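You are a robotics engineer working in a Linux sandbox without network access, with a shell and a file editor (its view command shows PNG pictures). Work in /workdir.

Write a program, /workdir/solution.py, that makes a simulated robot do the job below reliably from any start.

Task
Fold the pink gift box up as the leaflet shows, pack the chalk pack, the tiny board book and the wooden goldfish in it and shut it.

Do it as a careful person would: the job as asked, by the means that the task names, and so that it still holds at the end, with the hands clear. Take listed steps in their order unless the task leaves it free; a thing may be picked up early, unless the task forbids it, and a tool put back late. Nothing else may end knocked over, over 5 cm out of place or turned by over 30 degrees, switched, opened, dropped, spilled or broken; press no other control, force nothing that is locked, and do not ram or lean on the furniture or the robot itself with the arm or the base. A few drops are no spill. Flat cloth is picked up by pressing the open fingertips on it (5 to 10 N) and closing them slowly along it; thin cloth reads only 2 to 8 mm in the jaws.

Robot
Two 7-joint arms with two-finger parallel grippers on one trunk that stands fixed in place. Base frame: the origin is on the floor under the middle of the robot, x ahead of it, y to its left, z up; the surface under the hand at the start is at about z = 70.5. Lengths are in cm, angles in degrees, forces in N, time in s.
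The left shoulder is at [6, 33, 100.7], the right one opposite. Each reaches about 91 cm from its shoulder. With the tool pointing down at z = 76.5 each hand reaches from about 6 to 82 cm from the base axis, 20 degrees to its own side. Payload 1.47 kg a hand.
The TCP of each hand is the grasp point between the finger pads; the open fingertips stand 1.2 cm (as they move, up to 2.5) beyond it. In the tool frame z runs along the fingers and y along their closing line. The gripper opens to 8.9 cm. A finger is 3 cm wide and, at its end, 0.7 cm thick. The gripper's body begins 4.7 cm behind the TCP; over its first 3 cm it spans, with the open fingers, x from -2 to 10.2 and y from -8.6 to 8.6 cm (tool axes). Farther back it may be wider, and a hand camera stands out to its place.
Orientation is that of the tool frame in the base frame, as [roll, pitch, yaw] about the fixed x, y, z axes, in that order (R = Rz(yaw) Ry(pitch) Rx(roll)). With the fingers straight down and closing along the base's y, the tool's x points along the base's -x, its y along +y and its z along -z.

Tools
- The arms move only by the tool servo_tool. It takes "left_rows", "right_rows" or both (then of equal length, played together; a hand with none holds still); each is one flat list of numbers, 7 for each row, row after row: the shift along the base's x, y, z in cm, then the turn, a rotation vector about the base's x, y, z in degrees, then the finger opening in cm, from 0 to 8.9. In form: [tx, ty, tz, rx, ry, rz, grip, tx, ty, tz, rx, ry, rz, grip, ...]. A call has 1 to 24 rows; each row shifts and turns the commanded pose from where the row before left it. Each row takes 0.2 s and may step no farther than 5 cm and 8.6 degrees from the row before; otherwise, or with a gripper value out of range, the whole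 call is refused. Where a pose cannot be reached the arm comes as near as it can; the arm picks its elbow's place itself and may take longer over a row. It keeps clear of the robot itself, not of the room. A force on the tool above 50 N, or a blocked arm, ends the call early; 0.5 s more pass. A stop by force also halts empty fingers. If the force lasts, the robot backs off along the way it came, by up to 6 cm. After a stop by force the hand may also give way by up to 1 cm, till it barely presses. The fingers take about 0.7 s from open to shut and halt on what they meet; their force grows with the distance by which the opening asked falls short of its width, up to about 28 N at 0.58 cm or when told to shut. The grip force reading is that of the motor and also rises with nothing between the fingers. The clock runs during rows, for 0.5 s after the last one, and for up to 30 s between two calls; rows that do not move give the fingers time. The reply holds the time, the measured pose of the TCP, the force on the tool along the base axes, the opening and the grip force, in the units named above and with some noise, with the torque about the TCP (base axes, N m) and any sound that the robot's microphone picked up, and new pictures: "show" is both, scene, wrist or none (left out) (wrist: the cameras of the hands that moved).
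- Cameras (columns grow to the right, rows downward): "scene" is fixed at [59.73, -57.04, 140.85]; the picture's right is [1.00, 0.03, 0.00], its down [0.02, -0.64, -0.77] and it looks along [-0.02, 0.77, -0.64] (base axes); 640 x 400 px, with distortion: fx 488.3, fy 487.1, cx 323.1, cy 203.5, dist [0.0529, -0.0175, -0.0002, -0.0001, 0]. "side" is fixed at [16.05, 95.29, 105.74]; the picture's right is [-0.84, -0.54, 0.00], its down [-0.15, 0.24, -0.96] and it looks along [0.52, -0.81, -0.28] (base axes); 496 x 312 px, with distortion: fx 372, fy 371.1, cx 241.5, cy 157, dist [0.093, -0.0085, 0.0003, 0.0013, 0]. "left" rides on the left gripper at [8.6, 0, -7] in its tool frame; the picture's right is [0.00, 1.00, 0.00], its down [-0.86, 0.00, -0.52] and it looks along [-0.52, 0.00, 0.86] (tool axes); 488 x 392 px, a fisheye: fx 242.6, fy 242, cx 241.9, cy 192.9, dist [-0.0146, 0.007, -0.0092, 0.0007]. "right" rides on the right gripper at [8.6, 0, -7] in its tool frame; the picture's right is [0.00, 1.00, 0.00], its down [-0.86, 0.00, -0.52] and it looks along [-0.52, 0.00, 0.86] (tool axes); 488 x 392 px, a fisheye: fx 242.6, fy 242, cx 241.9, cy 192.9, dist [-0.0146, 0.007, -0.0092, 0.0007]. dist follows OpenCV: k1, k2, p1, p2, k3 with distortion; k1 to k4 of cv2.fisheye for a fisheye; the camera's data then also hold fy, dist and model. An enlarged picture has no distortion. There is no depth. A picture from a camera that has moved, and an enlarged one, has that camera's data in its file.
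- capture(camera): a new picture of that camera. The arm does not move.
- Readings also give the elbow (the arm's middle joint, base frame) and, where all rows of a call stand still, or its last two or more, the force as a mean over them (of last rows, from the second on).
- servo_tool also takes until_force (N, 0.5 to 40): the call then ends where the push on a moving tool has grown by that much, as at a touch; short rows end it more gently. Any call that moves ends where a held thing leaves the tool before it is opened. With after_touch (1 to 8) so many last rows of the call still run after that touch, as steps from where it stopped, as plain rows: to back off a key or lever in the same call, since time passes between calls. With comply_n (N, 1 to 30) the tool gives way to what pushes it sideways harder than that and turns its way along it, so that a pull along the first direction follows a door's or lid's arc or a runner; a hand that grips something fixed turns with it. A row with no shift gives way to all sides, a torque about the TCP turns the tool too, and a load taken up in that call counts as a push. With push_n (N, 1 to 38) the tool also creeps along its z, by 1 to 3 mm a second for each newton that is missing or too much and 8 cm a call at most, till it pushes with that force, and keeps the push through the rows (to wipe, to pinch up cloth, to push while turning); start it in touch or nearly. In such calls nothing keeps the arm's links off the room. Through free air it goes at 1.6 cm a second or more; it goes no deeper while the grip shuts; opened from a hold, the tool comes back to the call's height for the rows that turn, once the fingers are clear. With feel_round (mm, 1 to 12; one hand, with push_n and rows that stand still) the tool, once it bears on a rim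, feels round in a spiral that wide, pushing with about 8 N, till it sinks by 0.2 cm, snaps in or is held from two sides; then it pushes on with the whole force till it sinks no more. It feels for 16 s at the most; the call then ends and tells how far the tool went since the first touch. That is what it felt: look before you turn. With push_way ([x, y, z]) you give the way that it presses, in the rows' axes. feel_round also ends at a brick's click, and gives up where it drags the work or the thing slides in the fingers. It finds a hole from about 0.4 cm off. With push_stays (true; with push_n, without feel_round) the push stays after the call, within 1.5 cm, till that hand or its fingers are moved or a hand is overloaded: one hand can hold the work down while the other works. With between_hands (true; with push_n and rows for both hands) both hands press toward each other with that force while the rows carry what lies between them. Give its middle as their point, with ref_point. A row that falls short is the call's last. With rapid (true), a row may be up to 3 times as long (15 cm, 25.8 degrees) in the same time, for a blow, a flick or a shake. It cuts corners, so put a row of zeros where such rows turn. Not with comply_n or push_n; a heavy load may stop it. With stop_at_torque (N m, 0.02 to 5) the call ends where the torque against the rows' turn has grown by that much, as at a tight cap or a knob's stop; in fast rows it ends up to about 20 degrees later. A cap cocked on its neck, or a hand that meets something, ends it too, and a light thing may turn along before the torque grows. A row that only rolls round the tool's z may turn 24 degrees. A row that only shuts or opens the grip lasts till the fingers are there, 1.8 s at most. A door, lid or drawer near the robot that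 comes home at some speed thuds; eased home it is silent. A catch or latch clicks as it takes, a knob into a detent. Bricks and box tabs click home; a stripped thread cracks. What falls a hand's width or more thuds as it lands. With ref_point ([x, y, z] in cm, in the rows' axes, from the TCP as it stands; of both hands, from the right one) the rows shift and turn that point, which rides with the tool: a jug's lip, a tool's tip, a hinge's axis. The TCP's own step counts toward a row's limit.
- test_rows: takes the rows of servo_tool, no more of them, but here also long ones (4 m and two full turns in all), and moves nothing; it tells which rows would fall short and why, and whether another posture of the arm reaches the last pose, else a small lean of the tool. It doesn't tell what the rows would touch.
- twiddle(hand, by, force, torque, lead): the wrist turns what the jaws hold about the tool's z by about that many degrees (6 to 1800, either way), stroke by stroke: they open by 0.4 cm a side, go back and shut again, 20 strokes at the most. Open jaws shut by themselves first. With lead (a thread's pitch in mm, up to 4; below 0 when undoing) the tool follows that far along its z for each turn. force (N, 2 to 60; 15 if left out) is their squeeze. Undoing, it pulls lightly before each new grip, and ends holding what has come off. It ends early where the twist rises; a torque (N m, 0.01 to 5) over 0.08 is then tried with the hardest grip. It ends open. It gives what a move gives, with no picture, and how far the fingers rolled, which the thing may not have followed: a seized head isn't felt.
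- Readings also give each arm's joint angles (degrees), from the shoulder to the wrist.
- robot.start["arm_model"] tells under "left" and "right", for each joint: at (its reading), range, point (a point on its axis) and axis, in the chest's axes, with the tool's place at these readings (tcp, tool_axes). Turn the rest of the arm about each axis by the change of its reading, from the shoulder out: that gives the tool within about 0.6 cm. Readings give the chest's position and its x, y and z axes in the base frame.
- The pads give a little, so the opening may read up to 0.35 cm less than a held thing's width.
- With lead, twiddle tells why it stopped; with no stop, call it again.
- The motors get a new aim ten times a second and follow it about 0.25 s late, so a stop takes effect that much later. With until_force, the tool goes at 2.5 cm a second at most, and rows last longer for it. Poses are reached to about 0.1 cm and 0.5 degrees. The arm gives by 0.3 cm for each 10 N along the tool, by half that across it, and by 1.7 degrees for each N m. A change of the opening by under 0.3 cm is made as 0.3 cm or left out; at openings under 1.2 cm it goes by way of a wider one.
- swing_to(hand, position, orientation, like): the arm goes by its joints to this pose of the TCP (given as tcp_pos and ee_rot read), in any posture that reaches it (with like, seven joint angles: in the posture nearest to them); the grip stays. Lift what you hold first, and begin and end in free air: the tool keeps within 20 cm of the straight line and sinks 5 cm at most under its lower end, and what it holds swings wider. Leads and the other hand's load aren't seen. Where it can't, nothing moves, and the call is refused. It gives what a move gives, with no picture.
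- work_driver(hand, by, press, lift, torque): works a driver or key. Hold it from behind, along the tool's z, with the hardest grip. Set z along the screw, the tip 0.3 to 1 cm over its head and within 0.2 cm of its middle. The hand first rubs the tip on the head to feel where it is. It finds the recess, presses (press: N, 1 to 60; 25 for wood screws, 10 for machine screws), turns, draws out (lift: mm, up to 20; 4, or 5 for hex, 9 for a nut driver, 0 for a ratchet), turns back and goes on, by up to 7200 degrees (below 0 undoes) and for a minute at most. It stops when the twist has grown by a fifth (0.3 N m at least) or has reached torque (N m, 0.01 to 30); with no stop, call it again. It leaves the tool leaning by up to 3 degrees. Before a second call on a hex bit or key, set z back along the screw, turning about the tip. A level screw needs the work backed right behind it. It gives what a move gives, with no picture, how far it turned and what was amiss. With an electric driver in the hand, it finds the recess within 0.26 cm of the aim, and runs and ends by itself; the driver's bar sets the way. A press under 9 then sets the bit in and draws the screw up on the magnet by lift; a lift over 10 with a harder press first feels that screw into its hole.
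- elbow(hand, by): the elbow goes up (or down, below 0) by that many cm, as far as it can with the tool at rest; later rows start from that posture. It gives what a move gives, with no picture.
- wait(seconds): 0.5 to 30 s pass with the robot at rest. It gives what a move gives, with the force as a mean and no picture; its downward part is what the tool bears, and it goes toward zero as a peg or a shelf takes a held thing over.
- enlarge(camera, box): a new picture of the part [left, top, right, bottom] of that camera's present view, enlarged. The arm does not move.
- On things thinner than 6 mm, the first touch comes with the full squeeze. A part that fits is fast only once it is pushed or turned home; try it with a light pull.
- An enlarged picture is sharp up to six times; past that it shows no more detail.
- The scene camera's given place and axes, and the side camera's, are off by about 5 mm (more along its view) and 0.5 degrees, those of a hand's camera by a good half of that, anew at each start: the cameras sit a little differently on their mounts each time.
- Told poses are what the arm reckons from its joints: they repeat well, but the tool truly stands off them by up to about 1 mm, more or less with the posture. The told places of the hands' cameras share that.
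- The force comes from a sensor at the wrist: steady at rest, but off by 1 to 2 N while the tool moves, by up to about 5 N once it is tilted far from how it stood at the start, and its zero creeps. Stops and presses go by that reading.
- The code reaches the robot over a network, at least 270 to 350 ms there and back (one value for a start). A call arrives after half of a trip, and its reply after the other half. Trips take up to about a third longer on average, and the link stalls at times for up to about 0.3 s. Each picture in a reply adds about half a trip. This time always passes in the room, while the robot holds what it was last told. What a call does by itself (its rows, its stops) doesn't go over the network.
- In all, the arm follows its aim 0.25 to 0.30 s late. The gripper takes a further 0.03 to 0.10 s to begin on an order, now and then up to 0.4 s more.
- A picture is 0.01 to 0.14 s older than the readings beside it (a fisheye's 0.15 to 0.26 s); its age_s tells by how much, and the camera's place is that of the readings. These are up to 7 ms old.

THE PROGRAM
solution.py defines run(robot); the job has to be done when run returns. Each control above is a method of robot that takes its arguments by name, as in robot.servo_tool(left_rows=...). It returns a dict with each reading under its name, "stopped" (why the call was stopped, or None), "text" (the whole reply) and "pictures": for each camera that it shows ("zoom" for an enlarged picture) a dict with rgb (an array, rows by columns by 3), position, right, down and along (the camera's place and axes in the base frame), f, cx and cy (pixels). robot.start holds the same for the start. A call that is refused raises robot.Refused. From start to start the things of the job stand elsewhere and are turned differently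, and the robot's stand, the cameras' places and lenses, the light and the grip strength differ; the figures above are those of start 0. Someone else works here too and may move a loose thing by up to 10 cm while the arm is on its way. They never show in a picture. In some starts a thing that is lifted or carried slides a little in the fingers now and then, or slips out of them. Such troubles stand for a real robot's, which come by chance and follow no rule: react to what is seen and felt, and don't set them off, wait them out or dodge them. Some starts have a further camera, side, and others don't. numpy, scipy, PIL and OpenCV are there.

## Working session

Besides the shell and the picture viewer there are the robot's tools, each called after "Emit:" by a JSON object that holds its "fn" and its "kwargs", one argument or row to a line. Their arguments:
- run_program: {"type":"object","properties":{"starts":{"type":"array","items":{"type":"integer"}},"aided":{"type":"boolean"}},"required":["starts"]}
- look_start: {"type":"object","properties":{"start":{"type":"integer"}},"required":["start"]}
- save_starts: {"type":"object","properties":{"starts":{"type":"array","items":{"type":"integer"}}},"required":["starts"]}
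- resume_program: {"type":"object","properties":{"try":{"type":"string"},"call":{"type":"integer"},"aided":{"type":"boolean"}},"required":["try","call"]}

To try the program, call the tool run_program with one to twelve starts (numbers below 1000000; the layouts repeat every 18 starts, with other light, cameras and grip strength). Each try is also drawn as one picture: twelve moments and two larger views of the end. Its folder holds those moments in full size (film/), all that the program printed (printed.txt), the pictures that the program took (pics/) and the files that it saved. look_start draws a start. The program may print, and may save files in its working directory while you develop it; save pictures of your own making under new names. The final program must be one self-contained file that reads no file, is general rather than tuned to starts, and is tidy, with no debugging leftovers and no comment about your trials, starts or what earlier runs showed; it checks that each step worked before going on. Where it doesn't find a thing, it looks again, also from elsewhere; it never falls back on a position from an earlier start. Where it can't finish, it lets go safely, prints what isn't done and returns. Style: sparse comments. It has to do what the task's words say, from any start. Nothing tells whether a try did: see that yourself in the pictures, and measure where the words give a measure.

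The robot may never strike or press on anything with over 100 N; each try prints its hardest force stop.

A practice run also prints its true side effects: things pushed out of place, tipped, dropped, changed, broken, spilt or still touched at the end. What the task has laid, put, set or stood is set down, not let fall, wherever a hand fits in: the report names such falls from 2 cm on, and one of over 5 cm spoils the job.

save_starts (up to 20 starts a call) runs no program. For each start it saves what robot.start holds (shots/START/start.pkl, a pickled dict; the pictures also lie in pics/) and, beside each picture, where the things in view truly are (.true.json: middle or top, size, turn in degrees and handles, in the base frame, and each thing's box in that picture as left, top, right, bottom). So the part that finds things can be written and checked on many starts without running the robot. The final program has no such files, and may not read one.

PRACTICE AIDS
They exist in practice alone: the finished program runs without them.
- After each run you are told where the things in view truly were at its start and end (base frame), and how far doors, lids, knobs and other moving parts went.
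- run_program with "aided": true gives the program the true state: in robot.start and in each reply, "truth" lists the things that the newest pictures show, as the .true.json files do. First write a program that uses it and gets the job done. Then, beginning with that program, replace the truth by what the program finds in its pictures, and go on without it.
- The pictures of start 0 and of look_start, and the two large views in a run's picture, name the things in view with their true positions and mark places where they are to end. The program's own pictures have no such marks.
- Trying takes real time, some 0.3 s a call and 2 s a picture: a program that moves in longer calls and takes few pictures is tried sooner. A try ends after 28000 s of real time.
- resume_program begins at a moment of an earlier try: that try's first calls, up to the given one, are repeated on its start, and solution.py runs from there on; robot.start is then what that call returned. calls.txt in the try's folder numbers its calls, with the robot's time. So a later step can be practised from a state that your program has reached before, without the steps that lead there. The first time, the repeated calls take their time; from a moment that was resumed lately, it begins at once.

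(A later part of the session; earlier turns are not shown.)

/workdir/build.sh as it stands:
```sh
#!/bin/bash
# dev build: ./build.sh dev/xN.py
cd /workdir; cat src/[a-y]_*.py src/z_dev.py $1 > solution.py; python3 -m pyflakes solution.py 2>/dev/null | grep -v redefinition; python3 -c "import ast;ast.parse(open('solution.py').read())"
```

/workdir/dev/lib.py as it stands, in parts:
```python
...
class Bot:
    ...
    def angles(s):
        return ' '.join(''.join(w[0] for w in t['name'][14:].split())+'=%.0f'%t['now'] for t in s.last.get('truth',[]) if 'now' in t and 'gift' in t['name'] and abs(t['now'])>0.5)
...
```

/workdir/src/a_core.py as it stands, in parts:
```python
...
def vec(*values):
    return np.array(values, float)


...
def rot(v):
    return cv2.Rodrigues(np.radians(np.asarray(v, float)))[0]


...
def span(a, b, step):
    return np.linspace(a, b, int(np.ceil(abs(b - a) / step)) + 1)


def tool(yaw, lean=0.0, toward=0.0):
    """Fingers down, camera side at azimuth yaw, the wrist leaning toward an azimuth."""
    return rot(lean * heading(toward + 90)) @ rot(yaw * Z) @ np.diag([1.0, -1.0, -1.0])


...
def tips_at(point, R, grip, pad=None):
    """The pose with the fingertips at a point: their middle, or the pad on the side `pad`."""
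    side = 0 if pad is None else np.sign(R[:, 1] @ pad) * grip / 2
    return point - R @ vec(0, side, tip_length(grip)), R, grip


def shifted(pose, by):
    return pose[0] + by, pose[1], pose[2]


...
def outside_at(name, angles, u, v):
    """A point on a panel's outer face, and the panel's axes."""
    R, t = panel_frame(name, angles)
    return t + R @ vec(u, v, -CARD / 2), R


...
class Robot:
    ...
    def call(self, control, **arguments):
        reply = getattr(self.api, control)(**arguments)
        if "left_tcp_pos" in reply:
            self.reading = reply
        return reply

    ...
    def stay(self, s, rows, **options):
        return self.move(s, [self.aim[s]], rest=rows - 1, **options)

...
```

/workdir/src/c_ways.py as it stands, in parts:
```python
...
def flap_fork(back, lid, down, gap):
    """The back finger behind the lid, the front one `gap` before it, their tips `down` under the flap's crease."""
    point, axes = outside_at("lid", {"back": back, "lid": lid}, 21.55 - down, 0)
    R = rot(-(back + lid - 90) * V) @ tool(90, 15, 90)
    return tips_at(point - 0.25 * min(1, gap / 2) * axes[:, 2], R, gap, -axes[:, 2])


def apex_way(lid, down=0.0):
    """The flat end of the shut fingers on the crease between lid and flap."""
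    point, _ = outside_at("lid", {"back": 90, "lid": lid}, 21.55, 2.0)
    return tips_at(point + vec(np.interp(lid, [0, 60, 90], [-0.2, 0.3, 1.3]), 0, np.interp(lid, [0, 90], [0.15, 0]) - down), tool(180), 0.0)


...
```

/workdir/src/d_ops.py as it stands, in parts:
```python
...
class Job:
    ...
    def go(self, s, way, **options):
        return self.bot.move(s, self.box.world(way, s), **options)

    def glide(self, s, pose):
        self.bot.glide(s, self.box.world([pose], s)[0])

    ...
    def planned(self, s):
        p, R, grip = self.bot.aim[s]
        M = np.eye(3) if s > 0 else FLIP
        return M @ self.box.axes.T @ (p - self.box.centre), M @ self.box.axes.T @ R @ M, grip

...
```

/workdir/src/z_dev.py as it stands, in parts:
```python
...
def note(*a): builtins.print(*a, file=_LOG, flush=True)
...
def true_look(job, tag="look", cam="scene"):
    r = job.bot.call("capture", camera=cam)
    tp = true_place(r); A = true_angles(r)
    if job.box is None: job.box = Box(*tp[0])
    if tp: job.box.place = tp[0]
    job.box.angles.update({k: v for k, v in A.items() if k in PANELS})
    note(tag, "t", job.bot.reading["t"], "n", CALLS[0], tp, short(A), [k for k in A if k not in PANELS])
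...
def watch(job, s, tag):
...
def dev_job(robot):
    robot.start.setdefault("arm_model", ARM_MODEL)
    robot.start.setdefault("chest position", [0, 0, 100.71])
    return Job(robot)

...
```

View /workdir/start0/pics/000_scene.png

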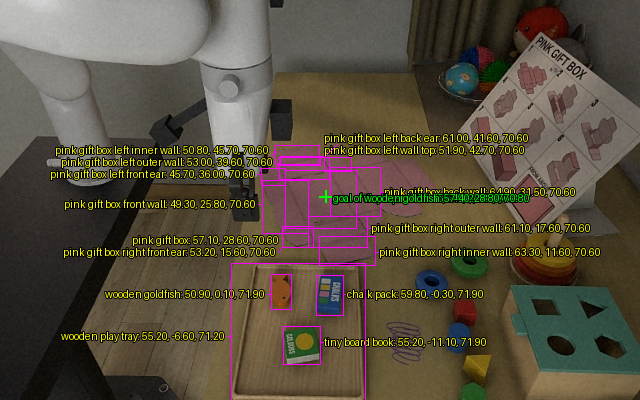

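```bash
cd /workdir && ls runs | tail -8; ./lg 2; ls runs/048*/ runs/048*/pics | head -80; cat runs/048*/calls.txt | tail -60 | cut -c1-150
```

```text
041_start2
042_start2
043_start2
044_start2
045_start2
046_start2
047_start2
048_start2
== runs/047_start2
look t 1004.5 n 1 (array([44.  , 22.6 , -4.05]), 0, 70.7) back=90 front=90 lt=94 lw=92 lid=-2 rbe=90 ri=90 ro=90 rt=90 rw=92 []
  park 1 [-109.5   44.9   94.6  115.7  -26.2   76.6   -7.1]
       1 [-34.6   3.5   3.1 116.   16.8  73.2 -42.4]
  flap grip  err [-0.1  -0.11 -0.15] [ 0.  0. -0.] F [ 0.1 -0.2 -0.1] w 0.32 | back=90 flap=-1 front=90 li=86 lt=94 lw=92 lid=-1 ri=90 ro=90 rt=90 rw=92 | d [0. 0. 0.] tilt 0 n 9
  flap 50    err [-0.06 -0.13 -0.02] [ 0.  0. -0.] F [-1.5 -1.   2.8] w 0.32 | back=89 flap=47 front=90 li=86 lt=94 lw=92 lid=1 ri=90 ro=90 rt=90 rw=92 | d [ 0.1  0.  -0.5] tilt 0 n 11
  flap 75    err [-0.11 -0.16  0.03] [ 0. -0. -0.] F [-1.3 -1.8  4.7] w 0.32 | back=89 flap=72 front=90 li=86 lt=94 lw=92 lid=2 ri=90 ro=90 rt=90 rw=92 | d [ 0.1  0.  -0.5] tilt 0 n 13
  flap 92    err [-0.12 -0.13  0.09] [-0. -0. -0.] F [-1.2 -0.6  5.4] w 0.28 | back=89 flap=89 front=90 li=86 lt=94 lw=92 lid=2 ri=90 ro=90 rt=90 rw=92 | d [ 0.1  0.  -0.5] tilt 0 n 15
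  eased      err [-0.06 -0.15 -0.02] [ 0.  0. -0.] F [ 0.2 -1.2  2.7] w 0.28 | back=89 flap=46 front=90 li=86 lt=94 lw=92 lid=1 ri=90 ro=90 rt=90 rw=92 | d [ 0.1  0.  -0.5] tilt 0 n 18
FLAP t 1052.4 n 21 (array([44.1 , 22.6 , -4.36]), 0, 70.7) back=90 flap=46 front=90 lt=94 lw=92 lid=1 rfe=90 ri=90 ro=90 rt=90 rw=92 []
[-105.1, 96.9, 82.7, 116.8, -14.4, 75.6, -138.3]
  down -2    err [-0.26 -0.01 -0.12] [-0. -0. -0.] F [-0.2 -0.1 -0. ] w 4.07 | back=90 flap=51 front=90 lw=92 lid=-2 rbe=90 rfe=90 ri=90 ro=90 rt=90 rw=92 | d [-0.1  0.   0.3] tilt 0 n 26
  down 0     err [-0.19 -0.05 -0.16] [-0. -0. -0.] F [ 0.2 -0.1  0.7] w 4.00 | back=90 flap=41 front=90 lw=92 lid=1 rbe=90 rfe=90 ri=90 ro=90 rt=90 rw=92 | d [-0.1  0.   0.3] tilt 0 n 28
  down 1     err [-0.07  0.01  0.1 ] [ 0. -0.  0.] F [-0.3 -1.   3.9] w 4.05 | back=90 flap=51 front=90 lw=92 lid=-2 rbe=90 rfe=90 ri=90 ro=90 rt=90 rw=92 | d [-0.1  0.   0.3] tilt 0 n 30
  down 3     err [0.63 0.06 1.2 ] [ 0. -2.  1.] F [ 2.3 -2.3 24.2] w 4.37 | back=90 flap=63 front=90 lw=92 lid=-7 rbe=90 rfe=90 ri=90 ro=90 rt=90 rw=92 | d [-0.1  0.   0. ] tilt 0 n 32
  gap 2.5    err [0.6  0.03 1.09] [ 1. -2.  1.] F [ 2.5 -2.9 22.1] w 4.12 | back=90 flap=63 front=90 lw=92 lid=-10 rbe=90 rfe=90 ri=90 ro=90 rt=90 rw=92 | d [-0.1  0.1 -0.3] tilt 0 n 34
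  gap 1.3    err [0.58 0.04 0.99] [ 1. -2.  1.] F [ 2.8 -2.7 19.9] w 4.16 | back=90 flap=66 front=90 lw=92 lid=-12 rbe=90 rfe=90 ri=90 ro=90 rt=90 rw=92 | d [-0.1  0.1 -0.7] tilt 0 n 36
  gap 0.0    err [0.58 0.08 0.96] [ 1. -2.  1.] F [ 2.8 -2.  18.5] w 4.16 | back=90 flap=68 front=90 lw=92 lid=-14 rbe=90 rfe=90 ri=90 ro=90 rt=90 rw=92 | d [-0.1  0.1 -0.7] tilt 0 n 38
  park -1 [ 26.7  -8.7   5.  133.8  24.2  45.4  50.2]
       -1 [ 26.7  -8.7   5.  133.8  24.2  45.4  50.2]
  lid 30     err [-0.16  0.12  0.08] [ 1. -0.  1.] F [-1.4  1.5  6.4] w 4.16 | back=90 flap=51 front=90 li=86 lt=94 lw=92 lid=51 rfe=90 ri=90 rt=89 rw=92 | d [ 0.1  0.1 -1.9] tilt 22 n 45
  lid 10     err [ 0.25 -0.04  0.38] [ 1. -2. -0.] F [ 2.1 -1.1  8.2] w 4.16 | back=90 flap=49 front=90 li=86 lt=94 lw=92 lid=41 rfe=90 ri=90 rt=89 rw=92 | d [ 0.3  0.  -3.3] tilt 29 n 47
  open       err [-0.03  0.01  0.23] [-0. -0. -0.] F [-0.1 -0.6  3.2] w 4.81 | back=90 flap=66 front=90 li=86 lo=90 lt=94 lw=92 lid=22 ri=90 rt=89 rw=92 | d [-0.3  0.  -3.6] tilt 10 n 49
   stopped 50 stopped in row 7 (left hand): the held thing left the tool; the commanded pose is now the 
CREASED t 1124.0 n 52 (array([ 42.3 ,  22.4 , -10.91]), 0, 70.6) back=90 flap=41 front=90 li=86 lo=90 lt=94 lw=92 lid=20 ri=90 rt=89 rw=92 []
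CREASED t 1124.0 n 53 (array([ 42.3 ,  22.4 , -10.91]), 0, 70.6) back=90 flap=41 front=90 li=86 lo=90 lt=94 lw=92 lid=20 ri=90 rt=89 rw=92 []
[-134.8, 25.6, 140.9, 144.9, 12.3, 45.0, 82.9]
== runs/048_start2
look t 1004.5 n 1 (array([44.  , 22.6 , -4.05]), 0, 70.7) back=90 front=90 lw=92 lid=-2 rbe=90 rfe=90 ri=90 ro=90 rt=90 rw=92 []
  park 1 [-107.4   18.4   82.1  116.3   -0.5   71.1   61.8]
       1 [-32.4   3.6   0.9 115.8  16.7  73.5  47.8]
  flap grip  err [-0.03 -0.03  0.01] [-0. -0. -0.] F [ 0.2 -0.3 -0.1] w 0.28 | back=90 front=90 li=86 lt=94 lw=92 lid=-1 rfe=90 ri=90 ro=90 rt=90 rw=92 | d [0. 0. 0.] tilt 0 n 9
  flap 50    err [-0.06 -0.05  0.07] [-0.  0. -0.] F [-1.6  0.4  1.3] w 0.32 | back=89 flap=48 front=90 li=86 lt=94 lw=92 lid=1 rfe=90 ri=90 ro=90 rt=90 rw=92 | d [ 0.1  0.  -0.3] tilt 0 n 11
  flap 75    err [-0.08 -0.07  0.1 ] [ 0.  0. -0.] F [-1.1  0.1  1.7] w 0.32 | back=89 flap=73 front=90 li=86 lo=90 lt=94 lw=92 lid=1 rfe=90 ri=90 ro=90 rt=90 rw=92 | d [ 0.1  0.  -0.2] tilt 0 n 13
  flap 92    err [-0.07 -0.05  0.1 ] [ 0. -0. -0.] F [-1.   0.2  3.2] w 0.32 | back=89 flap=90 front=90 li=86 lt=94 lw=92 lid=1 rfe=90 ri=90 ro=90 rt=90 rw=92 | d [ 0.1  0.  -0.3] tilt 0 n 15
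  eased      err [-0.01 -0.04  0.05] [ 0.  0. -0.] F [ 0.1 -0.1 -0.1] w 0.28 | back=89 flap=47 front=90 li=86 lt=94 lw=92 rfe=90 ri=90 ro=90 rt=90 rw=92 | d [0. 0. 0.] tilt 0 n 18
FLAP t 1049.2 n 21 (array([44.  , 22.6 , -4.05]), 0, 70.7) back=89 flap=47 front=90 li=86 lt=94 lw=92 rfe=90 ri=90 ro=90 rt=90 rw=92 []
[-44.8, 32.4, 7.2, 111.8, 53.7, 103.3, -15.2]
  press 70   err [ 0.04 -0.13  0.14] [0. 0. 0.] F [-0.2 -0.3  1.6] w 4.60 | back=90 flap=56 front=90 lw=92 lid=5 rbe=90 rfe=90 ri=90 ro=90 rt=90 rw=92 | d [0. 0. 0.] tilt 0 n 26
  press 95   err [ 0.04 -0.08  0.27] [0. 0. 0.] F [-1.3 -0.6  4.4] w 4.65 | back=90 flap=82 front=90 lt=94 lw=92 lid=9 rfe=90 ri=90 ro=90 rt=90 rw=92 | d [0. 0. 0.] tilt 0 n 28
  press 130  err [ 0.   -0.1   0.21] [0. 0. 0.] F [-1.3 -0.   4.4] w 4.65 | back=90 flap=135 front=90 lt=94 lw=92 lid=6 rfe=90 ri=90 ro=90 rt=90 rw=92 | d [0. 0. 0.] tilt 0 n 30
  gap 2.5    err [-0.01 -0.13  0.14] [0. 0. 0.] F [-1.4 -0.4  3. ] w 2.55 | back=90 flap=147 front=90 lt=94 lw=92 lid=-1 rfe=90 ri=90 ro=90 rt=90 rw=92 | d [0. 0. 0.] tilt 0 n 32
  gap 1.3    err [-0.04 -0.11  0.15] [0. 0. 0.] F [-1.2  0.3  2.5] w 1.31 | back=90 flap=163 front=90 lw=92 lid=-2 rbe=90 rfe=90 ri=90 ro=90 rt=90 rw=92 | d [0. 0. 0.] tilt 0 n 34
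  gap 0.0    err [-0.05 -0.13  0.15] [-0.  1.  0.] F [-3.2 -0.   3.1] w 0.76 | back=88 flap=172 front=90 lw=92 rbe=90 rfe=90 ri=90 ro=90 rt=90 rw=92 | d [ 0.2  0.  -0.5] tilt 0 n 36
  park -1 [ 26.7  -8.6   4.9 133.7  24.3  45.4  49.8]
       -1 [ 26.7  -8.6   4.9 133.7  24.3  45.4  49.8]
  lid 30     err [ 0.06 -0.17  0.07] [-0.  0. -0.] F [ 0.5 -0.4  1.6] w 0.76 | back=91 flap=172 front=90 li=86 lo=90 lt=94 lw=92 lid=28 ri=90 ro=90 rt=89 rw=92 | d [ 0.7 -0.1 -0.8] tilt 1 n 43
  lid 10     err [ 0.01 -0.13  0.08] [0. 0. 0.] F [-0.3 -0.7  1. ] w 0.76 | back=91 flap=172 front=90 li=86 lo=90 lt=94 lw=92 lid=9 ri=90 rt=89 rw=92 | d [ 0.5 -0.1 -1. ] tilt 0 n 45
  open       err [ 0.01 -0.18  0.11] [0. 0. 0.] F [ 0.  -0.3  0.4] w 4.49 | back=91 flap=125 front=90 li=86 lo=90 lt=94 lw=92 lid=8 ri=90 rt=89 rw=92 | d [ 0.3 -0.2 -0.2] tilt 0 n 47
CREASED t 1111.2 n 49 (array([43.6 , 22.4 , -3.84]), 9, 79.8) back=90 flap=124 front=90 li=86 lo=90 lt=94 lw=92 ri=90 rt=89 rw=92 []
CREASED t 1111.2 n 50 (array([43.5 , 22.4 , -4.15]), 9, 79.7) back=90 flap=124 front=90 li=86 lo=90 lt=94 lw=92 ri=90 rt=89 rw=92 []
[-18.5, -23.0, 24.8, 142.7, 31.1, 52.2, 72.1]
runs/048_start2/:
calls.txt
film
film.png
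log.txt
pics
printed.txt
solution.py

runs/048_start2/pics:
539_scene.json
539_scene.png
540_scene.json
540_scene.png
548_scene.json
548_scene.png
550_scene.json
550_scene.png
552_scene.json
552_scene.png
554_scene.json
554_scene.png
557_scene.json
557_scene.png
560_left.json
560_left.png
565_scene.json
565_scene.png
567_scene.json
567_scene.png
569_scene.json
569_scene.png
571_scene.json
571_scene.png
573_scene.json
573_scene.png
575_scene.json
575_scene.png
582_scene.json
582_scene.png
584_scene.json
584_scene.png
586_scene.json
586_scene.png
588_left.json
588_left.png
589_right.json
589_right.png
463 985.3 s servo_tool
464 985.6 s capture
465 992.3 s servo_tool
466 993.3 s servo_tool
467 995.2 s swing_to
468 997.6 s servo_tool
469 1000.6 s servo_tool
470 1003.8 s servo_tool
471 1004.1 s capture
472 1004.5 s capture
473 1005.0 s capture
474 1007.1 s servo_tool
475 1009.1 s servo_tool
476 1011.2 s servo_tool
477 1014.6 s swing_to
478 1017.8 s servo_tool
479 1019.8 s servo_tool
480 1025.2 s servo_tool
481 1025.5 s capture
482 1029.7 s servo_tool
483 1030.0 s capture
484 1033.0 s servo_tool
485 1033.3 s capture
486 1035.8 s servo_tool
487 1036.1 s capture
488 1042.1 s wait
489 1044.9 s servo_tool
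490 1045.2 s capture
491 1047.2 s servo_tool
492 1049.2 s servo_tool
493 1049.5 s capture
494 1050.9 s servo_tool
495 1055.5 s servo_tool
496 1056.9 s servo_tool
497 1059.6 s servo_tool
498 1059.9 s capture
499 1062.5 s servo_tool
500 1062.8 s capture
501 1065.5 s servo_tool
502 1065.8 s capture
503 1068.4 s servo_tool
504 1068.7 s capture
505 1071.1 s servo_tool
506 1071.3 s capture
507 1073.9 s servo_tool
508 1074.2 s capture
509 1085.1 s wait
510 1086.8 s servo_tool
511 1089.8 s servo_tool
512 1095.4 s servo_tool
513 1098.2 s servo_tool
514 1101.2 s servo_tool
515 1101.5 s capture
516 1104.1 s servo_tool
517 1104.4 s capture
518 1107.7 s servo_tool
519 1108.0 s capture
520 1111.2 s servo_tool
521 1111.5 s capture
522 1111.9 s capture
```

```bash
cd /workdir && cat > dev/x9.py <<'EOF'
@guarded
def run(robot):
    job = dev_job(robot); bot = job.bot
    bot.aim[1] = bot.aim[1][:2] + (0.0,)
    true_look(job)
    back = 90
    job.go(1, [flap_fork(back, 10, 3.2, g) for g in span(0.8, 8.6, 0.5)], rest=2); watch(job, 1, "open")
    job.go(1, [shifted(flap_fork(back, 10, 3.2, 8.6), 0.8 * U)], rest=2); watch(job, 1, "open")
    job.go(1, [shifted(flap_fork(back, 10, -7, 8.6), 0.8 * U)], step=1); true_look(job, "CREASED", "left"); true_look(job, "CREASED", "right"); note(bot.reading["left_joint angles"])
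    bot.call("wait", seconds=10); true_look(job, "CREASED")
    lid = job.box.angles["lid"]
    job.glide(1, shifted(apex_way(lid), 6 * Z)); job.go(1, [shifted(apex_way(lid), 3 * Z)], rest=4); watch(job, 1, "over")
    note(bot.reading["left_joint angles"])
EOF
./build.sh dev/x9.py
```

```text
(no output)
```

Emit:
{"fn": "resume_program", "kwargs": {
  "try": "048_start2",
  "call": 517,
  "aided": true
}}

```text
start 2: the program ran to its end; ended at 1140 s after 14 calls; force stops 0; side effects: none; picture: runs/049_start2/film.png
truly, at the start (base frame, cm): pink gift box middle [50.4, 26.2, 70.6], turned -85.0 degrees; chalk pack middle [53.6, -12.2, 71.9], turned -98.0 degrees; pink gift box inside top [50.8, 26.3, 70.8], turned -85.0 degrees; tiny board book middle [48.6, -22.7, 71.9], turned -81.0 degrees; wooden goldfish middle [44.8, -11.4, 71.9], turned -85.0 degrees; pink gift box right outer wall middle [51.3, 14.5, 70.6], turned to -0.0 degrees (shut 90.0, open 0.0); pink gift box front wall middle [42.1, 25.6, 70.6], turned to 0.0 degrees (shut 90.0, open 0.0); pink gift box right front ear middle [43.1, 14.7, 70.6], turned to -0.0 degrees (shut 90.0, open 0.0); pink gift box right wall top middle [51.6, 11.3, 70.6], turned to 0.0 degrees (shut 90.0, open 0.0); pink gift box back wall middle [58.7, 26.9, 70.6], turned to -0.0 degrees (shut 90.0, open 0.0); pink gift box right back ear middle [59.4, 16.0, 70.6], turned to 0.0 degrees (shut 90.0, open 0.0); pink gift box right inner wall middle [51.8, 8.1, 70.6], turned to 0.0 degrees (shut 90.0, open 0.0); wooden play tray middle [48.8, -18.2, 71.2], turned -93.0 degrees; pink gift box left outer wall middle [49.4, 37.9, 70.6], turned to -0.0 degrees (shut 90.0, open 0.0); pink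 gift box left front ear middle [41.4, 36.4, 70.6], turned to -0.0 degrees (shut 90.0, open 0.0); pink gift box left back ear middle [57.6, 37.7, 70.6], turned to 0.0 degrees (shut 90.0, open 0.0)
truly, at the end (base frame, cm): pink gift box middle [44.8, 22.5, 70.6], turned -95.0 degrees; chalk pack middle [45.5, 25.3, 71.6], turned -5.0 degrees; pink gift box inside top [45.2, 22.5, 70.8], turned -95.0 degrees; tiny board book middle [48.6, -22.7, 71.9], turned -81.0 degrees; wooden goldfish middle [45.0, 19.2, 71.6], turned 1.0 degrees; pink gift box tuck flap middle [46.4, 22.4, 85.9], turned to 104.2 degrees (shut 90.0, open 0.0); pink gift box lid middle [49.4, 22.1, 81.7], turned to 6.7 degrees (shut 90.0, open 0.0); pink gift box left lid wing middle [48.0, 29.9, 81.4], turned to 92.3 degrees (shut 90.0, open 0.0); pink gift box right lid wing middle [46.6, 14.7, 81.4], turned to 92.1 degrees (shut 90.0, open 0.0); pink gift box left wall top middle [45.5, 31.0, 76.4], turned to 93.6 degrees (shut 90.0, open 0.0); pink gift box back wall middle [50.1, 22.0, 73.6], turned to 90.7 degrees (shut 90.0, open 0.0); pink gift box right wall top middle [44.0, 14.0, 76.5], turned to 89.0 degrees (shut 90.0, open 0.0); pink gift box left inner wall middle [45.5, 30.6, 73.6], turned to 85.7 degrees (shut 90.0, open 0.0); pink gift box left outer wall middle [45.6, 31.3, 73.6], turned to 89.5 degrees (shut 90.0, open 0.0); pink gift box front wall middle [39.4, 23.0, 73.5], turned to 89.7 degrees (shut 90.0, open 0.0); pink gift box right inner wall middle [44.0, 14.4, 73.6], turned to 90.3 degrees (shut 90.0, open 0.0)
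truly, parts that move: pink gift box right outer wall turns from 90 (shut) to 0 (open) degrees: -0 at the start, -0 to 89.7 on the way, 89.5 at the end; pink gift box front wall turns from 90 (shut) to 0 (open) degrees: 0 at the start, 0 to 89.7 on the way, 89.7 at the end; pink gift box right front ear turns from 90 (shut) to 0 (open) degrees: -0 at the start, -0 to 89.5 on the way, 89.5 at the end; pink gift box right wall top turns from 90 (shut) to 0 (open) degrees: 0 at the start, 0 to 90.3 on the way, 89 at the end; pink gift box back wall turns from 90 (shut) to 0 (open) degrees: -0 at the start, -0 to 91.3 on the way, 90.7 at the end; pink gift box right back ear turns from 90 (shut) to 0 (open) degrees: 0 at the start, 0 to 89.5 on the way, 89.5 at the end; pink gift box right inner wall turns from 90 (shut) to 0 (open) degrees: 0 at the start, 0 to 90.3 on the way, 90.3 at the end; pink gift box left outer wall turns from 90 (shut) to 0 (open) degrees: -0 at the start, -0 to 89.5 on the way, 89.5 at the end
```

```bash
cd /workdir && ./lg
```

```text
== runs/049_start2
look t 1104.4 n 1 (array([44.5 , 22.5 , -5.03]), 0, 70.6) back=91 flap=172 front=90 li=86 lo=90 lt=94 lw=92 lid=9 ri=90 rt=89 rw=92 []
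  open       err [-0.01 -0.02 -0.01] [ 0. -0. -0.] F [ 0.3 -0.3 -0. ] w 8.60 | back=91 flap=104 front=90 li=86 lo=90 lt=94 lw=92 lid=9 ri=90 rt=89 rw=92 | d [ 0.3  0.  -0.2] tilt 0 n 3
  open       err [ 0.03 -0.   -0.03] [-0. -0. -0.] F [ 0.1 -0.3 -0. ] w 8.60 | back=91 flap=104 front=90 li=86 lo=90 lt=94 lw=92 lid=7 ri=90 rt=89 rw=92 | d [ 0.3  0.  -0.2] tilt 0 n 5
CREASED t 1115.0 n 7 (array([44.8 , 22.5 , -5.22]), 0, 70.6) back=91 flap=104 front=90 li=86 lo=90 lt=94 lw=92 lid=7 ri=90 rt=89 rw=92 []
CREASED t 1115.0 n 8 (array([44.8 , 22.5 , -5.22]), 0, 70.6) back=91 flap=104 front=90 li=86 lo=90 lt=94 lw=92 lid=7 ri=90 rt=89 rw=92 []
[-17.6, -23.2, 24.8, 145.3, 32.5, 49.9, 70.0]
CREASED t 1126.6 n 10 (array([44.8 , 22.5 , -5.22]), 0, 70.6) back=91 flap=104 front=90 li=86 lo=90 lt=94 lw=92 lid=7 ri=90 rt=89 rw=92 []
  over       err [-0.11  0.05  0.01] [ 0.  0. -0.] F [-0.  -0.3 -0.2] w 0.00 | back=91 flap=104 front=90 li=86 lo=90 lt=94 lw=92 lid=7 ri=90 rt=89 rw=92 | d [0. 0. 0.] tilt 0 n 14
[8.9, -2.7, 2.7, 127.5, 0.2, 55.3, -173.9]
```

```bash
cd /workdir && cat > dev/x10.py <<'EOF'
def apex_way(lid, down=0.0):
    point, _ = outside_at("lid", {"back": 90, "lid": lid}, 21.55, 0.0)
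    return tips_at(point + vec(np.interp(lid, [0, 60, 90], [-0.2, 0.3, 1.3]), 0, np.interp(lid, [0, 90], [0.15, 0]) - down), tool(0), 0.0)
@guarded
def run(robot):
    job = dev_job(robot); bot = job.bot
    true_look(job)
    lid = job.box.angles["lid"]
    job.glide(1, shifted(apex_way(lid), 3 * Z)); note(bot.reading["left_joint angles"])
    job.go(1, [shifted(apex_way(lid), 0.6 * Z)])
    job.go(1, [shifted(apex_way(lid), -0.6 * Z)], step=0.15, until_force=3); watch(job, 1, "touch"); note(job.planned(1)[0] - apex_way(lid)[0])
    for lo, hi in ((lid, 20), (20, 35), (35, 50), (50, 58), (58, 64), (64, 72), (72, 82), (82, 88)):
        job.go(1, [apex_way(l, 0.1) for l in span(lo, hi, 3)], step=0.5, rest=2); watch(job, 1, "lid %d" % hi)
    for f in (5, 10, 18):
        bot.stay(1, 8, push_n=f, push_way=[0, 0, -1]); watch(job, 1, "press %d" % f)
    for h in (0.5, 1, 2, 4, 8):
        job.go(1, [apex_way(90, -h)], step=0.3, rest=2); watch(job, 1, "up %.1f" % h)
    true_look(job, "END", "left")
EOF
./build.sh dev/x10.py
```

```text
(no output)
```

Emit:
{"fn": "resume_program", "kwargs": {
  "try": "049_start2",
  "call": 531,
  "aided": true
}}

```text
start 2: the program ran to its end; ended at 1171 s after 19 calls; force stops 1, the hardest at 59 N; side effects: gift box lid is still touched; picture: runs/050_start2/film.png
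truly, at the start (base frame, cm): pink gift box middle [50.4, 26.2, 70.6], turned -85.0 degrees; chalk pack middle [53.6, -12.2, 71.9], turned -98.0 degrees; pink gift box inside top [50.8, 26.3, 70.8], turned -85.0 degrees; tiny board book middle [48.6, -22.7, 71.9], turned -81.0 degrees; wooden goldfish middle [44.8, -11.4, 71.9], turned -85.0 degrees; pink gift box right outer wall middle [51.3, 14.5, 70.6], turned to -0.0 degrees (shut 90.0, open 0.0); pink gift box front wall middle [42.1, 25.6, 70.6], turned to 0.0 degrees (shut 90.0, open 0.0); pink gift box right front ear middle [43.1, 14.7, 70.6], turned to -0.0 degrees (shut 90.0, open 0.0); pink gift box right wall top middle [51.6, 11.3, 70.6], turned to 0.0 degrees (shut 90.0, open 0.0); pink gift box back wall middle [58.7, 26.9, 70.6], turned to -0.0 degrees (shut 90.0, open 0.0); pink gift box right back ear middle [59.4, 16.0, 70.6], turned to 0.0 degrees (shut 90.0, open 0.0); pink gift box right inner wall middle [51.8, 8.1, 70.6], turned to 0.0 degrees (shut 90.0, open 0.0); wooden play tray middle [48.8, -18.2, 71.2], turned -93.0 degrees; pink gift box left outer wall middle [49.4, 37.9, 70.6], turned to -0.0 degrees (shut 90.0, open 0.0); pink gift box left front ear middle [41.4, 36.4, 70.6], turned to -0.0 degrees (shut 90.0, open 0.0); pink gift box left back ear middle [57.6, 37.7, 70.6], turned to 0.0 degrees (shut 90.0, open 0.0)
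truly, at the end (base frame, cm): pink gift box middle [45.6, 22.3, 70.6], turned -95.0 degrees; chalk pack middle [46.3, 25.2, 71.6], turned -5.0 degrees; tiny board book middle [48.6, -22.7, 71.9], turned -81.0 degrees; wooden goldfish middle [45.8, 19.1, 71.6], turned 1.0 degrees; pink gift box tuck flap middle [40.5, 22.8, 78.5], turned to 91.3 degrees (shut 90.0, open 0.0); pink gift box lid middle [46.2, 22.3, 78.6], turned to 65.5 degrees (shut 90.0, open 0.0); pink gift box front wall middle [40.2, 22.8, 73.5], turned to 89.2 degrees (shut 90.0, open 0.0); pink gift box left lid wing middle [46.0, 30.0, 76.7], turned to 92.3 degrees (shut 90.0, open 0.0); pink gift box right lid wing middle [44.6, 14.8, 76.7], turned to 92.1 degrees (shut 90.0, open 0.0); pink gift box left wall top middle [46.4, 30.8, 76.5], turned to 89.2 degrees (shut 90.0, open 0.0); pink gift box right wall top middle [44.8, 13.9, 76.5], turned to 89.0 degrees (shut 90.0, open 0.0); pink gift box left inner wall middle [46.3, 30.5, 73.6], turned to 90.0 degrees (shut 90.0, open 0.0); pink gift box right front ear middle [41.7, 14.2, 73.4], turned to 89.5 degrees (shut 90.0, open 0.0); pink gift box right inner wall middle [44.8, 14.2, 73.6], turned to 90.3 degrees (shut 90.0, open 0.0); pink gift box back wall middle [51.0, 21.8, 73.6], turned to 89.8 degrees (shut 90.0, open 0.0); pink gift box left outer wall middle [46.4, 31.2, 73.6], turned to 89.5 degrees (shut 90.0, open 0.0)
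truly, parts that move: pink gift box right outer wall turns from 90 (shut) to 0 (open) degrees: -0 at the start, -0 to -0 on the way, -0 at the end; pink gift box front wall turns from 90 (shut) to 0 (open) degrees: 0 at the start, 0 to 89.7 on the way, 89.2 at the end; pink gift box right front ear turns from 90 (shut) to 0 (open) degrees: -0 at the start, -0 to 89.5 on the way, 89.5 at the end; pink gift box right wall top turns from 90 (shut) to 0 (open) degrees: 0 at the start, 0 to 89 on the way, 89 at the end; pink gift box back wall turns from 90 (shut) to 0 (open) degrees: -0 at the start, -0 to 91.3 on the way, 89.8 at the end; pink gift box right back ear turns from 90 (shut) to 0 (open) degrees: 0 at the start, 0 to 0 on the way, 0 at the end; pink gift box right inner wall turns from 90 (shut) to 0 (open) degrees: 0 at the start, 0 to 90.3 on the way, 90.3 at the end; pink gift box left outer wall turns from 90 (shut) to 0 (open) degrees: -0 at the start, -0 to 89.5 on the way, 89.5 at the end
```

```bash
cd /workdir && ./lg
```

```text
== runs/050_start2
look t 1139.2 n 1 (array([44.8 , 22.5 , -5.22]), 0, 70.6) back=91 flap=104 front=90 li=86 lo=90 lt=94 lw=92 lid=7 ri=90 rt=89 rw=92 []
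[6.7, -1.9, 7.2, 126.6, 0.3, 55.3, 8.6]
  touch      err [0. 0. 0.] [0. 0. 0.] F [-0.1 -0.4  0.5] w 0.00 | back=91 flap=104 front=90 li=86 lo=90 lt=94 lw=92 lid=6 ri=90 rt=89 rw=92 | d [0. 0. 0.] tilt 0 n 6
[0.2  0.15 0.02]
  lid 20     err [ 0.   -0.01  0.07] [ 0. -0.  0.] F [-0.2  0.9  3.4] w 0.00 | back=91 flap=104 front=90 li=86 lo=90 lt=94 lw=92 lid=19 ri=90 rt=89 rw=92 | d [ 0.  -0.1  0. ] tilt 0 n 8
  lid 35     err [-0.04 -0.    0.17] [0. 0. 0.] F [-1.2  1.6  5. ] w 0.00 | back=91 flap=104 front=90 li=86 lo=90 lt=94 lw=92 lid=33 ri=90 rt=89 rw=92 | d [ 0.  -0.1  0. ] tilt 0 n 10
  lid 50     err [-0.08 -0.05  0.1 ] [ 0.  0. -0.] F [-1.2 -0.5  3.5] w 0.00 | back=91 flap=104 front=90 li=86 lt=94 lw=92 lid=48 rfe=90 ri=90 rt=89 rw=92 | d [ 0.2 -0.1  0. ] tilt 0 n 12
  lid 58     err [-0.09 -0.    0.08] [0. 0. 0.] F [-1.3 -0.5  2.4] w 0.00 | back=91 flap=104 front=90 li=86 lt=94 lw=92 lid=57 rfe=90 ri=90 rt=89 rw=92 | d [ 0.3 -0.1  0. ] tilt 0 n 14
  lid 64     err [ 0.09 -0.01  0.46] [-0. -0.  0.] F [-1.  -0.7  7.9] w 0.00 | back=91 flap=104 front=90 li=86 lt=94 lw=92 lid=60 rfe=90 ri=90 rt=89 rw=92 | d [ 0.3 -0.1 -0. ] tilt 0 n 16
  lid 72     err [ 0.61 -0.01  1.45] [-0. -1.  0.] F [ 0.5  1.8 24.6] w 0.00 | flap=92 front=84 lfe=89 li=86 lt=94 lw=92 lid=67 rfe=89 ri=90 rt=89 rw=92 | d [ 0.3 -0.1  0. ] tilt 0 n 18
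   stopped 19 stopped in row 6 (left hand): the force on the tool passed its limit at 59 N (the readings
```

```bash
cd /workdir && cat > dev/x10.py <<'EOF'
def wedge(lid, f, on_lid=3.2, on_flap=3.2, slack=0.0):
    angles = {"back": 90, "lid": lid, "flap": f}
    a, b = outside_at("lid", angles, 21.55 - on_lid, 0)[0], outside_at("flap", angles, 21.55 + on_flap, 0)[0]
    R = rot(-np.degrees(np.arctan2(a[2] - b[2], a[0] - b[0])) * V) @ tool(90, 15, 90)
    return tips_at(a, R, np.linalg.norm(a - b) + slack, U)
def lid_push(lid, lean, grip, on_lid=3.2):
    a = outside_at("lid", {"back": 90, "lid": lid}, 21.55 - on_lid, 0)[0]
    return tips_at(a, rot(-lean * V) @ tool(90, np.interp(lid, [68, 85], [15, 0]), 90), grip, U)
@guarded
def run(robot):
    job = dev_job(robot); bot = job.bot
    bot.aim[1] = bot.aim[1][:2] + (0.0,)
    true_look(job)
    keys = [(9, 172), (25, 160), (45, 140), (55, 130), (63, 125), (70, 108)]
    for a, b in zip(keys, keys[1:]):
        job.go(1, [wedge(*k) for k in np.linspace(a, b, 6)[1:]], step=0.5, turn=3, rest=2); watch(job, 1, "lid %d %d" % b)
    note(bot.reading["left_joint angles"])
    keys = [(70, 34, 4.0), (74, 25, 5.5), (82, 10, 5.5), (88, 0, 5.5)]
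    for a, b in zip(keys, keys[1:]):
        job.go(1, [lid_push(*k) for k in np.linspace(a, b, 6)[1:]], step=0.5, turn=3, rest=2); watch(job, 1, "lid %d" % b[0])
    for f in (5, 10, 18):
        bot.stay(1, 8, push_n=f, push_way=[0, 0, -1]); watch(job, 1, "press %d" % f)
    for h in (0.5, 1, 2, 4, 8):
        job.go(1, [shifted(lid_push(90, 0, 5.5), h * Z)], step=0.3, rest=2); watch(job, 1, "up %.1f" % h)
    true_look(job, "END", "left")
EOF
./build.sh dev/x10.py
```

```text
(no output)
```

Emit:
{"fn": "resume_program", "kwargs": {
  "try": "048_start2",
  "call": 517,
  "aided": true
}}

```text
start 2: the program ran to its end; ended at 1154 s after 35 calls; force stops 0; side effects: none; picture: runs/051_start2/film.png
truly, at the start (base frame, cm): pink gift box middle [50.4, 26.2, 70.6], turned -85.0 degrees; chalk pack middle [53.6, -12.2, 71.9], turned -98.0 degrees; pink gift box inside top [50.8, 26.3, 70.8], turned -85.0 degrees; tiny board book middle [48.6, -22.7, 71.9], turned -81.0 degrees; wooden goldfish middle [44.8, -11.4, 71.9], turned -85.0 degrees; pink gift box right outer wall middle [51.3, 14.5, 70.6], turned to -0.0 degrees (shut 90.0, open 0.0); pink gift box front wall middle [42.1, 25.6, 70.6], turned to 0.0 degrees (shut 90.0, open 0.0); pink gift box right front ear middle [43.1, 14.7, 70.6], turned to -0.0 degrees (shut 90.0, open 0.0); pink gift box right wall top middle [51.6, 11.3, 70.6], turned to 0.0 degrees (shut 90.0, open 0.0); pink gift box back wall middle [58.7, 26.9, 70.6], turned to -0.0 degrees (shut 90.0, open 0.0); pink gift box right back ear middle [59.4, 16.0, 70.6], turned to 0.0 degrees (shut 90.0, open 0.0); pink gift box right inner wall middle [51.8, 8.1, 70.6], turned to 0.0 degrees (shut 90.0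, open 0.0); wooden play tray middle [48.8, -18.2, 71.2], turned -93.0 degrees; pink gift box left outer wall middle [49.4, 37.9, 70.6], turned to -0.0 degrees (shut 90.0, open 0.0); pink gift box left front ear middle [41.4, 36.4, 70.6], turned to -0.0 degrees (shut 90.0, open 0.0); pink gift box left back ear middle [57.6, 37.7, 70.6], turned to 0.0 degrees (shut 90.0, open 0.0)
truly, at the end (base frame, cm): pink gift box middle [42.0, 22.8, 70.6], turned -95.0 degrees; chalk pack middle [43.2, 25.5, 71.6], turned -4.0 degrees; tiny board book middle [48.6, -22.7, 71.9], turned -81.0 degrees; wooden goldfish middle [42.8, 19.2, 71.6], turned 2.0 degrees; pink gift box tuck flap middle [38.3, 23.1, 81.0], turned to 103.8 degrees (shut 90.0, open 0.0); pink gift box lid middle [43.4, 22.7, 79.9], turned to 48.6 degrees (shut 90.0, open 0.0); pink gift box right lid wing middle [41.3, 15.2, 78.3], turned to 92.1 degrees (shut 90.0, open 0.0); pink gift box left lid wing middle [42.6, 30.4, 78.3], turned to 92.3 degrees (shut 90.0, open 0.0); pink gift box right wall top middle [41.3, 14.3, 76.5], turned to 89.0 degrees (shut 90.0, open 0.0); pink gift box left wall top middle [42.7, 31.3, 76.4], turned to 93.5 degrees (shut 90.0, open 0.0); pink gift box front wall middle [36.6, 23.2, 73.5], turned to 89.5 degrees (shut 90.0, open 0.0); pink gift box back wall middle [47.4, 22.3, 73.6], turned to 90.7 degrees (shut 90.0, open 0.0); pink gift box right inner wall middle [41.4, 14.7, 73.6], turned to 90.3 degrees (shut 90.0, open 0.0); pink gift box left inner wall middle [42.7, 30.9, 73.6], turned to 85.8 degrees (shut 90.0, open 0.0); pink gift box right outer wall middle [41.3, 14.0, 73.6], turned to 89.5 degrees (shut 90.0, open 0.0); pink gift box left outer wall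 middle [42.7, 31.6, 73.6], turned to 89.5 degrees (shut 90.0, open 0.0)
truly, parts that move: pink gift box right outer wall turns from 90 (shut) to 0 (open) degrees: -0 at the start, -0 to 89.5 on the way, 89.5 at the end; pink gift box front wall turns from 90 (shut) to 0 (open) degrees: 0 at the start, 0 to 89.7 on the way, 89.5 at the end; pink gift box right front ear turns from 90 (shut) to 0 (open) degrees: -0 at the start, -0 to 89.5 on the way, 89.5 at the end; pink gift box right wall top turns from 90 (shut) to 0 (open) degrees: 0 at the start, 0 to 89 on the way, 89 at the end; pink gift box back wall turns from 90 (shut) to 0 (open) degrees: -0 at the start, -0 to 91.3 on the way, 90.7 at the end; pink gift box right back ear turns from 90 (shut) to 0 (open) degrees: 0 at the start, 0 to 0 on the way, 0 at the end; pink gift box right inner wall turns from 90 (shut) to 0 (open) degrees: 0 at the start, 0 to 90.3 on the way, 90.3 at the end; pink gift box left outer wall turns from 90 (shut) to 0 (open) degrees: -0 at the start, -0 to 89.5 on the way, 89.5 at the end
```

```bash
cd /workdir && ./lg
```

```text
== runs/051_start2
look t 1104.4 n 1 (array([44.5 , 22.5 , -5.03]), 0, 70.6) back=91 flap=172 front=90 li=86 lo=90 lt=94 lw=92 lid=9 ri=90 rt=89 rw=92 []
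  lid 25 160 err [ 0.04 -0.07  0.13] [ 0. -0. -0.] F [ 0.7 -1.6  3.4] w 1.29 | back=91 flap=165 front=90 li=86 lo=90 lt=94 lw=92 lid=19 ri=90 rt=89 rw=92 | d [-0.4  0.   0.5] tilt 0 n 3
  lid 45 140 err [0.01 0.01 0.09] [ 0. -0. -0.] F [ 0.7 -0.1  3.9] w 2.44 | back=91 flap=151 front=90 li=86 lo=90 lt=94 lw=92 lid=36 ri=90 rt=89 rw=92 | d [-1.   0.1  0.3] tilt 0 n 5
  lid 55 130 err [-0.    0.    0.11] [-0. -0. -0.] F [-0.   0.4  4.4] w 2.83 | back=91 flap=146 front=90 li=86 lo=90 lt=94 lw=92 lid=47 ri=90 rt=89 rw=92 | d [-1.1  0.1  0.3] tilt 0 n 7
  lid 63 125 err [ 0.06 -0.03  0.1 ] [ 0. -0. -0.] F [ 0.2 -0.4  3.5] w 3.20 | back=91 flap=143 front=90 li=86 lo=90 lt=94 lw=92 lid=55 ri=90 rt=89 rw=92 | d [-1.2  0.1 -0. ] tilt 0 n 9
  lid 70 108 err [-0.01 -0.02  0.01] [-0. -0. -0.] F [ 0.1 -0.5  2.5] w 3.91 | back=91 flap=132 front=90 li=86 lo=90 lt=94 lw=92 lid=65 ri=90 rt=89 rw=92 | d [-1.2  0.1  0.3] tilt 0 n 11
[-7.5, -5.7, 26.4, 158.2, 137.6, 13.3, -35.5]
  lid 74     err [ 0.06 -0.04  0.03] [ 0. -0. -0.] F [ 1.  -0.3  3. ] w 5.52 | back=91 flap=114 front=89 li=86 lt=94 lw=92 lid=67 rfe=90 ri=90 rt=89 rw=92 | d [-1.8  0.1 -0.8] tilt 0 n 13
  lid 82     err [ 0.04 -0.1   0.08] [ 0. -0. -0.] F [-0.8 -0.9  3.7] w 5.57 | back=91 flap=110 front=89 li=86 lt=94 lw=92 lid=75 rfe=90 ri=90 rt=89 rw=92 | d [-2.2  0.1 -0.5] tilt 0 n 15
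  lid 88     err [ 0.26 -0.07  0.46] [-0. -2. -0.] F [-3.2 -0.8 12.3] w 5.89 | back=91 flap=108 front=89 li=86 lt=94 lw=92 lid=77 rfe=90 ri=90 rt=89 rw=92 | d [-2.2  0.2 -0.2] tilt 1 n 17
  press 5    err [ 0.13 -0.07  0.75] [-0. -1. -0.] F [-1. -1.  7.] w 5.63 | back=91 flap=106 front=89 li=86 lt=94 lw=92 lid=75 rfe=90 ri=90 rt=89 rw=92 | d [-2.2  0.2 -0.2] tilt 0 n 19
  press 10   err [ 0.15 -0.07  0.55] [-0. -1. -0.] F [-2.1 -1.1  8.9] w 5.75 | back=91 flap=106 front=89 li=86 lt=94 lw=92 lid=76 rfe=90 ri=90 rt=89 rw=92 | d [-2.2  0.2 -0.2] tilt 0 n 21
  press 18   err [ 0.48 -0.06  0.17] [-0. -3. -0.] F [-3.1 -0.3 15.1] w 6.00 | back=90 flap=107 front=90 li=86 lt=94 lw=92 lid=82 rfe=90 ri=90 rt=89 rw=92 | d [-2.1  0.2 -0.2] tilt 3 n 23
  up 0.5     err [ 0.4  -0.07  0.04] [-0. -2. -0.] F [-2.4  0.  15. ] w 5.89 | back=90 flap=107 front=90 li=86 lt=94 lw=92 lid=80 rfe=90 ri=90 rt=89 rw=92 | d [-2.1  0.2 -0.2] tilt 2 n 25
  up 1.0     err [ 0.2  -0.07 -0.21] [-0. -1. -0.] F [-2.3 -0.7 10.7] w 5.68 | back=90 flap=107 front=90 li=86 lt=94 lw=92 lid=78 rfe=90 ri=90 rt=89 rw=92 | d [-2.1  0.2 -0.2] tilt 0 n 27
   stopped 28 stopped in row 6 (left hand): the held thing left the tool; the commanded pose is now the 
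  up 2.0     err [0.04 0.02 0.02] [-0. -0.  0.] F [ 0.  -1.4  1.3] w 5.47 | back=91 flap=104 front=90 li=86 lt=94 lw=92 lid=66 rfe=90 ri=90 rt=89 rw=92 | d [-2.1  0.2  0.2] tilt 0 n 30
  up 4.0     err [-0.04  0.01  0.04] [-0. -0.  0.] F [-0.4 -0.3  0.1] w 5.45 | back=91 flap=104 front=90 li=86 lt=94 lw=92 lid=49 rfe=90 ri=90 rt=89 rw=92 | d [-2.5  0.3  0.2] tilt 0 n 32
  up 8.0     err [-0.03 -0.01  0.07] [-0. -0.  0.] F [-0.2 -0.4 -0.1] w 5.45 | back=91 flap=104 front=90 li=86 lt=94 lw=92 lid=49 rfe=90 ri=90 rt=89 rw=92 | d [-2.5  0.3  0.2] tilt 0 n 34
END t 1153.1 n 35 (array([42. , 22.8, -4.7]), 0, 70.6) back=91 flap=104 front=90 li=86 lt=94 lw=92 lid=49 ri=90 ro=90 rt=89 rw=92 []
```

```bash
cd /workdir && cat > dev/x10.py <<'EOF'
def lid_push(lid, lean, grip, on_lid=3.2):
    a = outside_at("lid", {"back": 90, "lid": lid}, 21.55 - on_lid, 0)[0]
    return tips_at(a, rot(-lean * V) @ tool(90, np.interp(lid, [68, 85], [15, 0]), 90), grip, U)
@guarded
def run(robot):
    job = dev_job(robot); bot = job.bot
    true_look(job)
    keys = [(68, 20, 6.0, 4.0), (72, 10, 7, 3.5), (78, 0, 7, 3), (83, 0, 7, 3), (87, 0, 7, 3)]
    for a, b in zip(keys, keys[1:]):
        job.go(1, [lid_push(*k) for k in np.linspace(a, b, 6)[1:]], step=0.5, turn=3, rest=2); watch(job, 1, "lid %d" % b[0])
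    for f in (5, 10, 18):
        bot.stay(1, 8, push_n=f, push_way=[0, 0, -1]); watch(job, 1, "press %d" % f)
    for h in (0.5, 1, 2, 4, 8):
        job.go(1, [shifted(lid_push(90, 0, 7, 3), h * Z)], step=0.3, rest=2); watch(job, 1, "up %.1f" % h)
    true_look(job, "END", "left")
EOF
./build.sh dev/x10.py
```

```text
(no output)
```

Emit:
{"fn": "resume_program", "kwargs": {
  "try": "051_start2",
  "call": 530,
  "aided": true
}}

```text
start 2: the program ran to its end; ended at 1161 s after 27 calls; force stops 0; side effects: none; picture: runs/052_start2/film.png
truly, at the start (base frame, cm): pink gift box middle [50.4, 26.2, 70.6], turned -85.0 degrees; chalk pack middle [53.6, -12.2, 71.9], turned -98.0 degrees; pink gift box inside top [50.8, 26.3, 70.8], turned -85.0 degrees; tiny board book middle [48.6, -22.7, 71.9], turned -81.0 degrees; wooden goldfish middle [44.8, -11.4, 71.9], turned -85.0 degrees; pink gift box right outer wall middle [51.3, 14.5, 70.6], turned to -0.0 degrees (shut 90.0, open 0.0); pink gift box front wall middle [42.1, 25.6, 70.6], turned to 0.0 degrees (shut 90.0, open 0.0); pink gift box right front ear middle [43.1, 14.7, 70.6], turned to -0.0 degrees (shut 90.0, open 0.0); pink gift box right wall top middle [51.6, 11.3, 70.6], turned to 0.0 degrees (shut 90.0, open 0.0); pink gift box back wall middle [58.7, 26.9, 70.6], turned to -0.0 degrees (shut 90.0, open 0.0); pink gift box right back ear middle [59.4, 16.0, 70.6], turned to 0.0 degrees (shut 90.0, open 0.0); pink gift box right inner wall middle [51.8, 8.1, 70.6], turned to 0.0 degrees (shut 90.0, open 0.0); wooden play tray middle [48.8, -18.2, 71.2], turned -93.0 degrees; pink gift box left outer wall middle [49.4, 37.9, 70.6], turned to -0.0 degrees (shut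 90.0, open 0.0); pink gift box left front ear middle [41.4, 36.4, 70.6], turned to -0.0 degrees (shut 90.0, open 0.0); pink gift box left back ear middle [57.6, 37.7, 70.6], turned to 0.0 degrees (shut 90.0, open 0.0)
truly, at the end (base frame, cm): pink gift box middle [40.2, 23.0, 70.6], turned -96.0 degrees; chalk pack middle [41.7, 25.7, 71.6], turned -5.0 degrees; tiny board book middle [48.6, -22.7, 71.9], turned -81.0 degrees; pink gift box lid middle [40.6, 23.0, 78.5], turned to 66.1 degrees (shut 90.0, open 0.0); pink gift box tuck flap middle [35.5, 23.5, 78.0], turned to 104.2 degrees (shut 90.0, open 0.0); pink gift box right lid wing middle [39.0, 15.5, 76.5], turned to 92.0 degrees (shut 90.0, open 0.0); pink gift box left lid wing middle [40.5, 30.6, 76.5], turned to 92.3 degrees (shut 90.0, open 0.0); pink gift box front wall middle [34.8, 23.5, 73.5], turned to 89.6 degrees (shut 90.0, open 0.0); pink gift box right wall top middle [39.4, 14.5, 76.5], turned to 89.0 degrees (shut 90.0, open 0.0); pink gift box left wall top middle [41.0, 31.5, 76.4], turned to 93.5 degrees (shut 90.0, open 0.0); pink gift box back wall middle [45.5, 22.5, 73.6], turned to 91.2 degrees (shut 90.0, open 0.0); pink gift box left inner wall middle [41.0, 31.1, 73.6], turned to 85.8 degrees (shut 90.0, open 0.0); pink gift box right outer wall middle [39.3, 14.2, 73.6], turned to 89.5 degrees (shut 90.0, open 0.0); pink gift box left outer wall middle [41.0, 31.8, 73.6], turned to 89.5 degrees (shut 90.0, open 0.0); wooden play tray middle [48.8, -18.2, 71.2], turned -93.0 degrees; left birch drawer middle [53.1, 14.4, 59.1], slid to 0.0 (shut 0.0, open 30.4)
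truly, parts that move: pink gift box right outer wall turns from 90 (shut) to 0 (open) degrees: -0 at the start, -0 to 89.5 on the way, 89.5 at the end; pink gift box front wall turns from 90 (shut) to 0 (open) degrees: 0 at the start, 0 to 89.7 on the way, 89.6 at the end; pink gift box right front ear turns from 90 (shut) to 0 (open) degrees: -0 at the start, -0 to 89.5 on the way, 89.5 at the end; pink gift box right wall top turns from 90 (shut) to 0 (open) degrees: 0 at the start, 0 to 89 on the way, 89 at the end; pink gift box back wall turns from 90 (shut) to 0 (open) degrees: -0 at the start, -0 to 91.3 on the way, 91.2 at the end; pink gift box right back ear turns from 90 (shut) to 0 (open) degrees: 0 at the start, 0 to 0 on the way, 0 at the end; pink gift box right inner wall turns from 90 (shut) to 0 (open) degrees: 0 at the start, 0 to 90.3 on the way, 90.3 at the end; pink gift box left outer wall turns from 90 (shut) to 0 (open) degrees: -0 at the start, -0 to 89.5 on the way, 89.5 at the end
```

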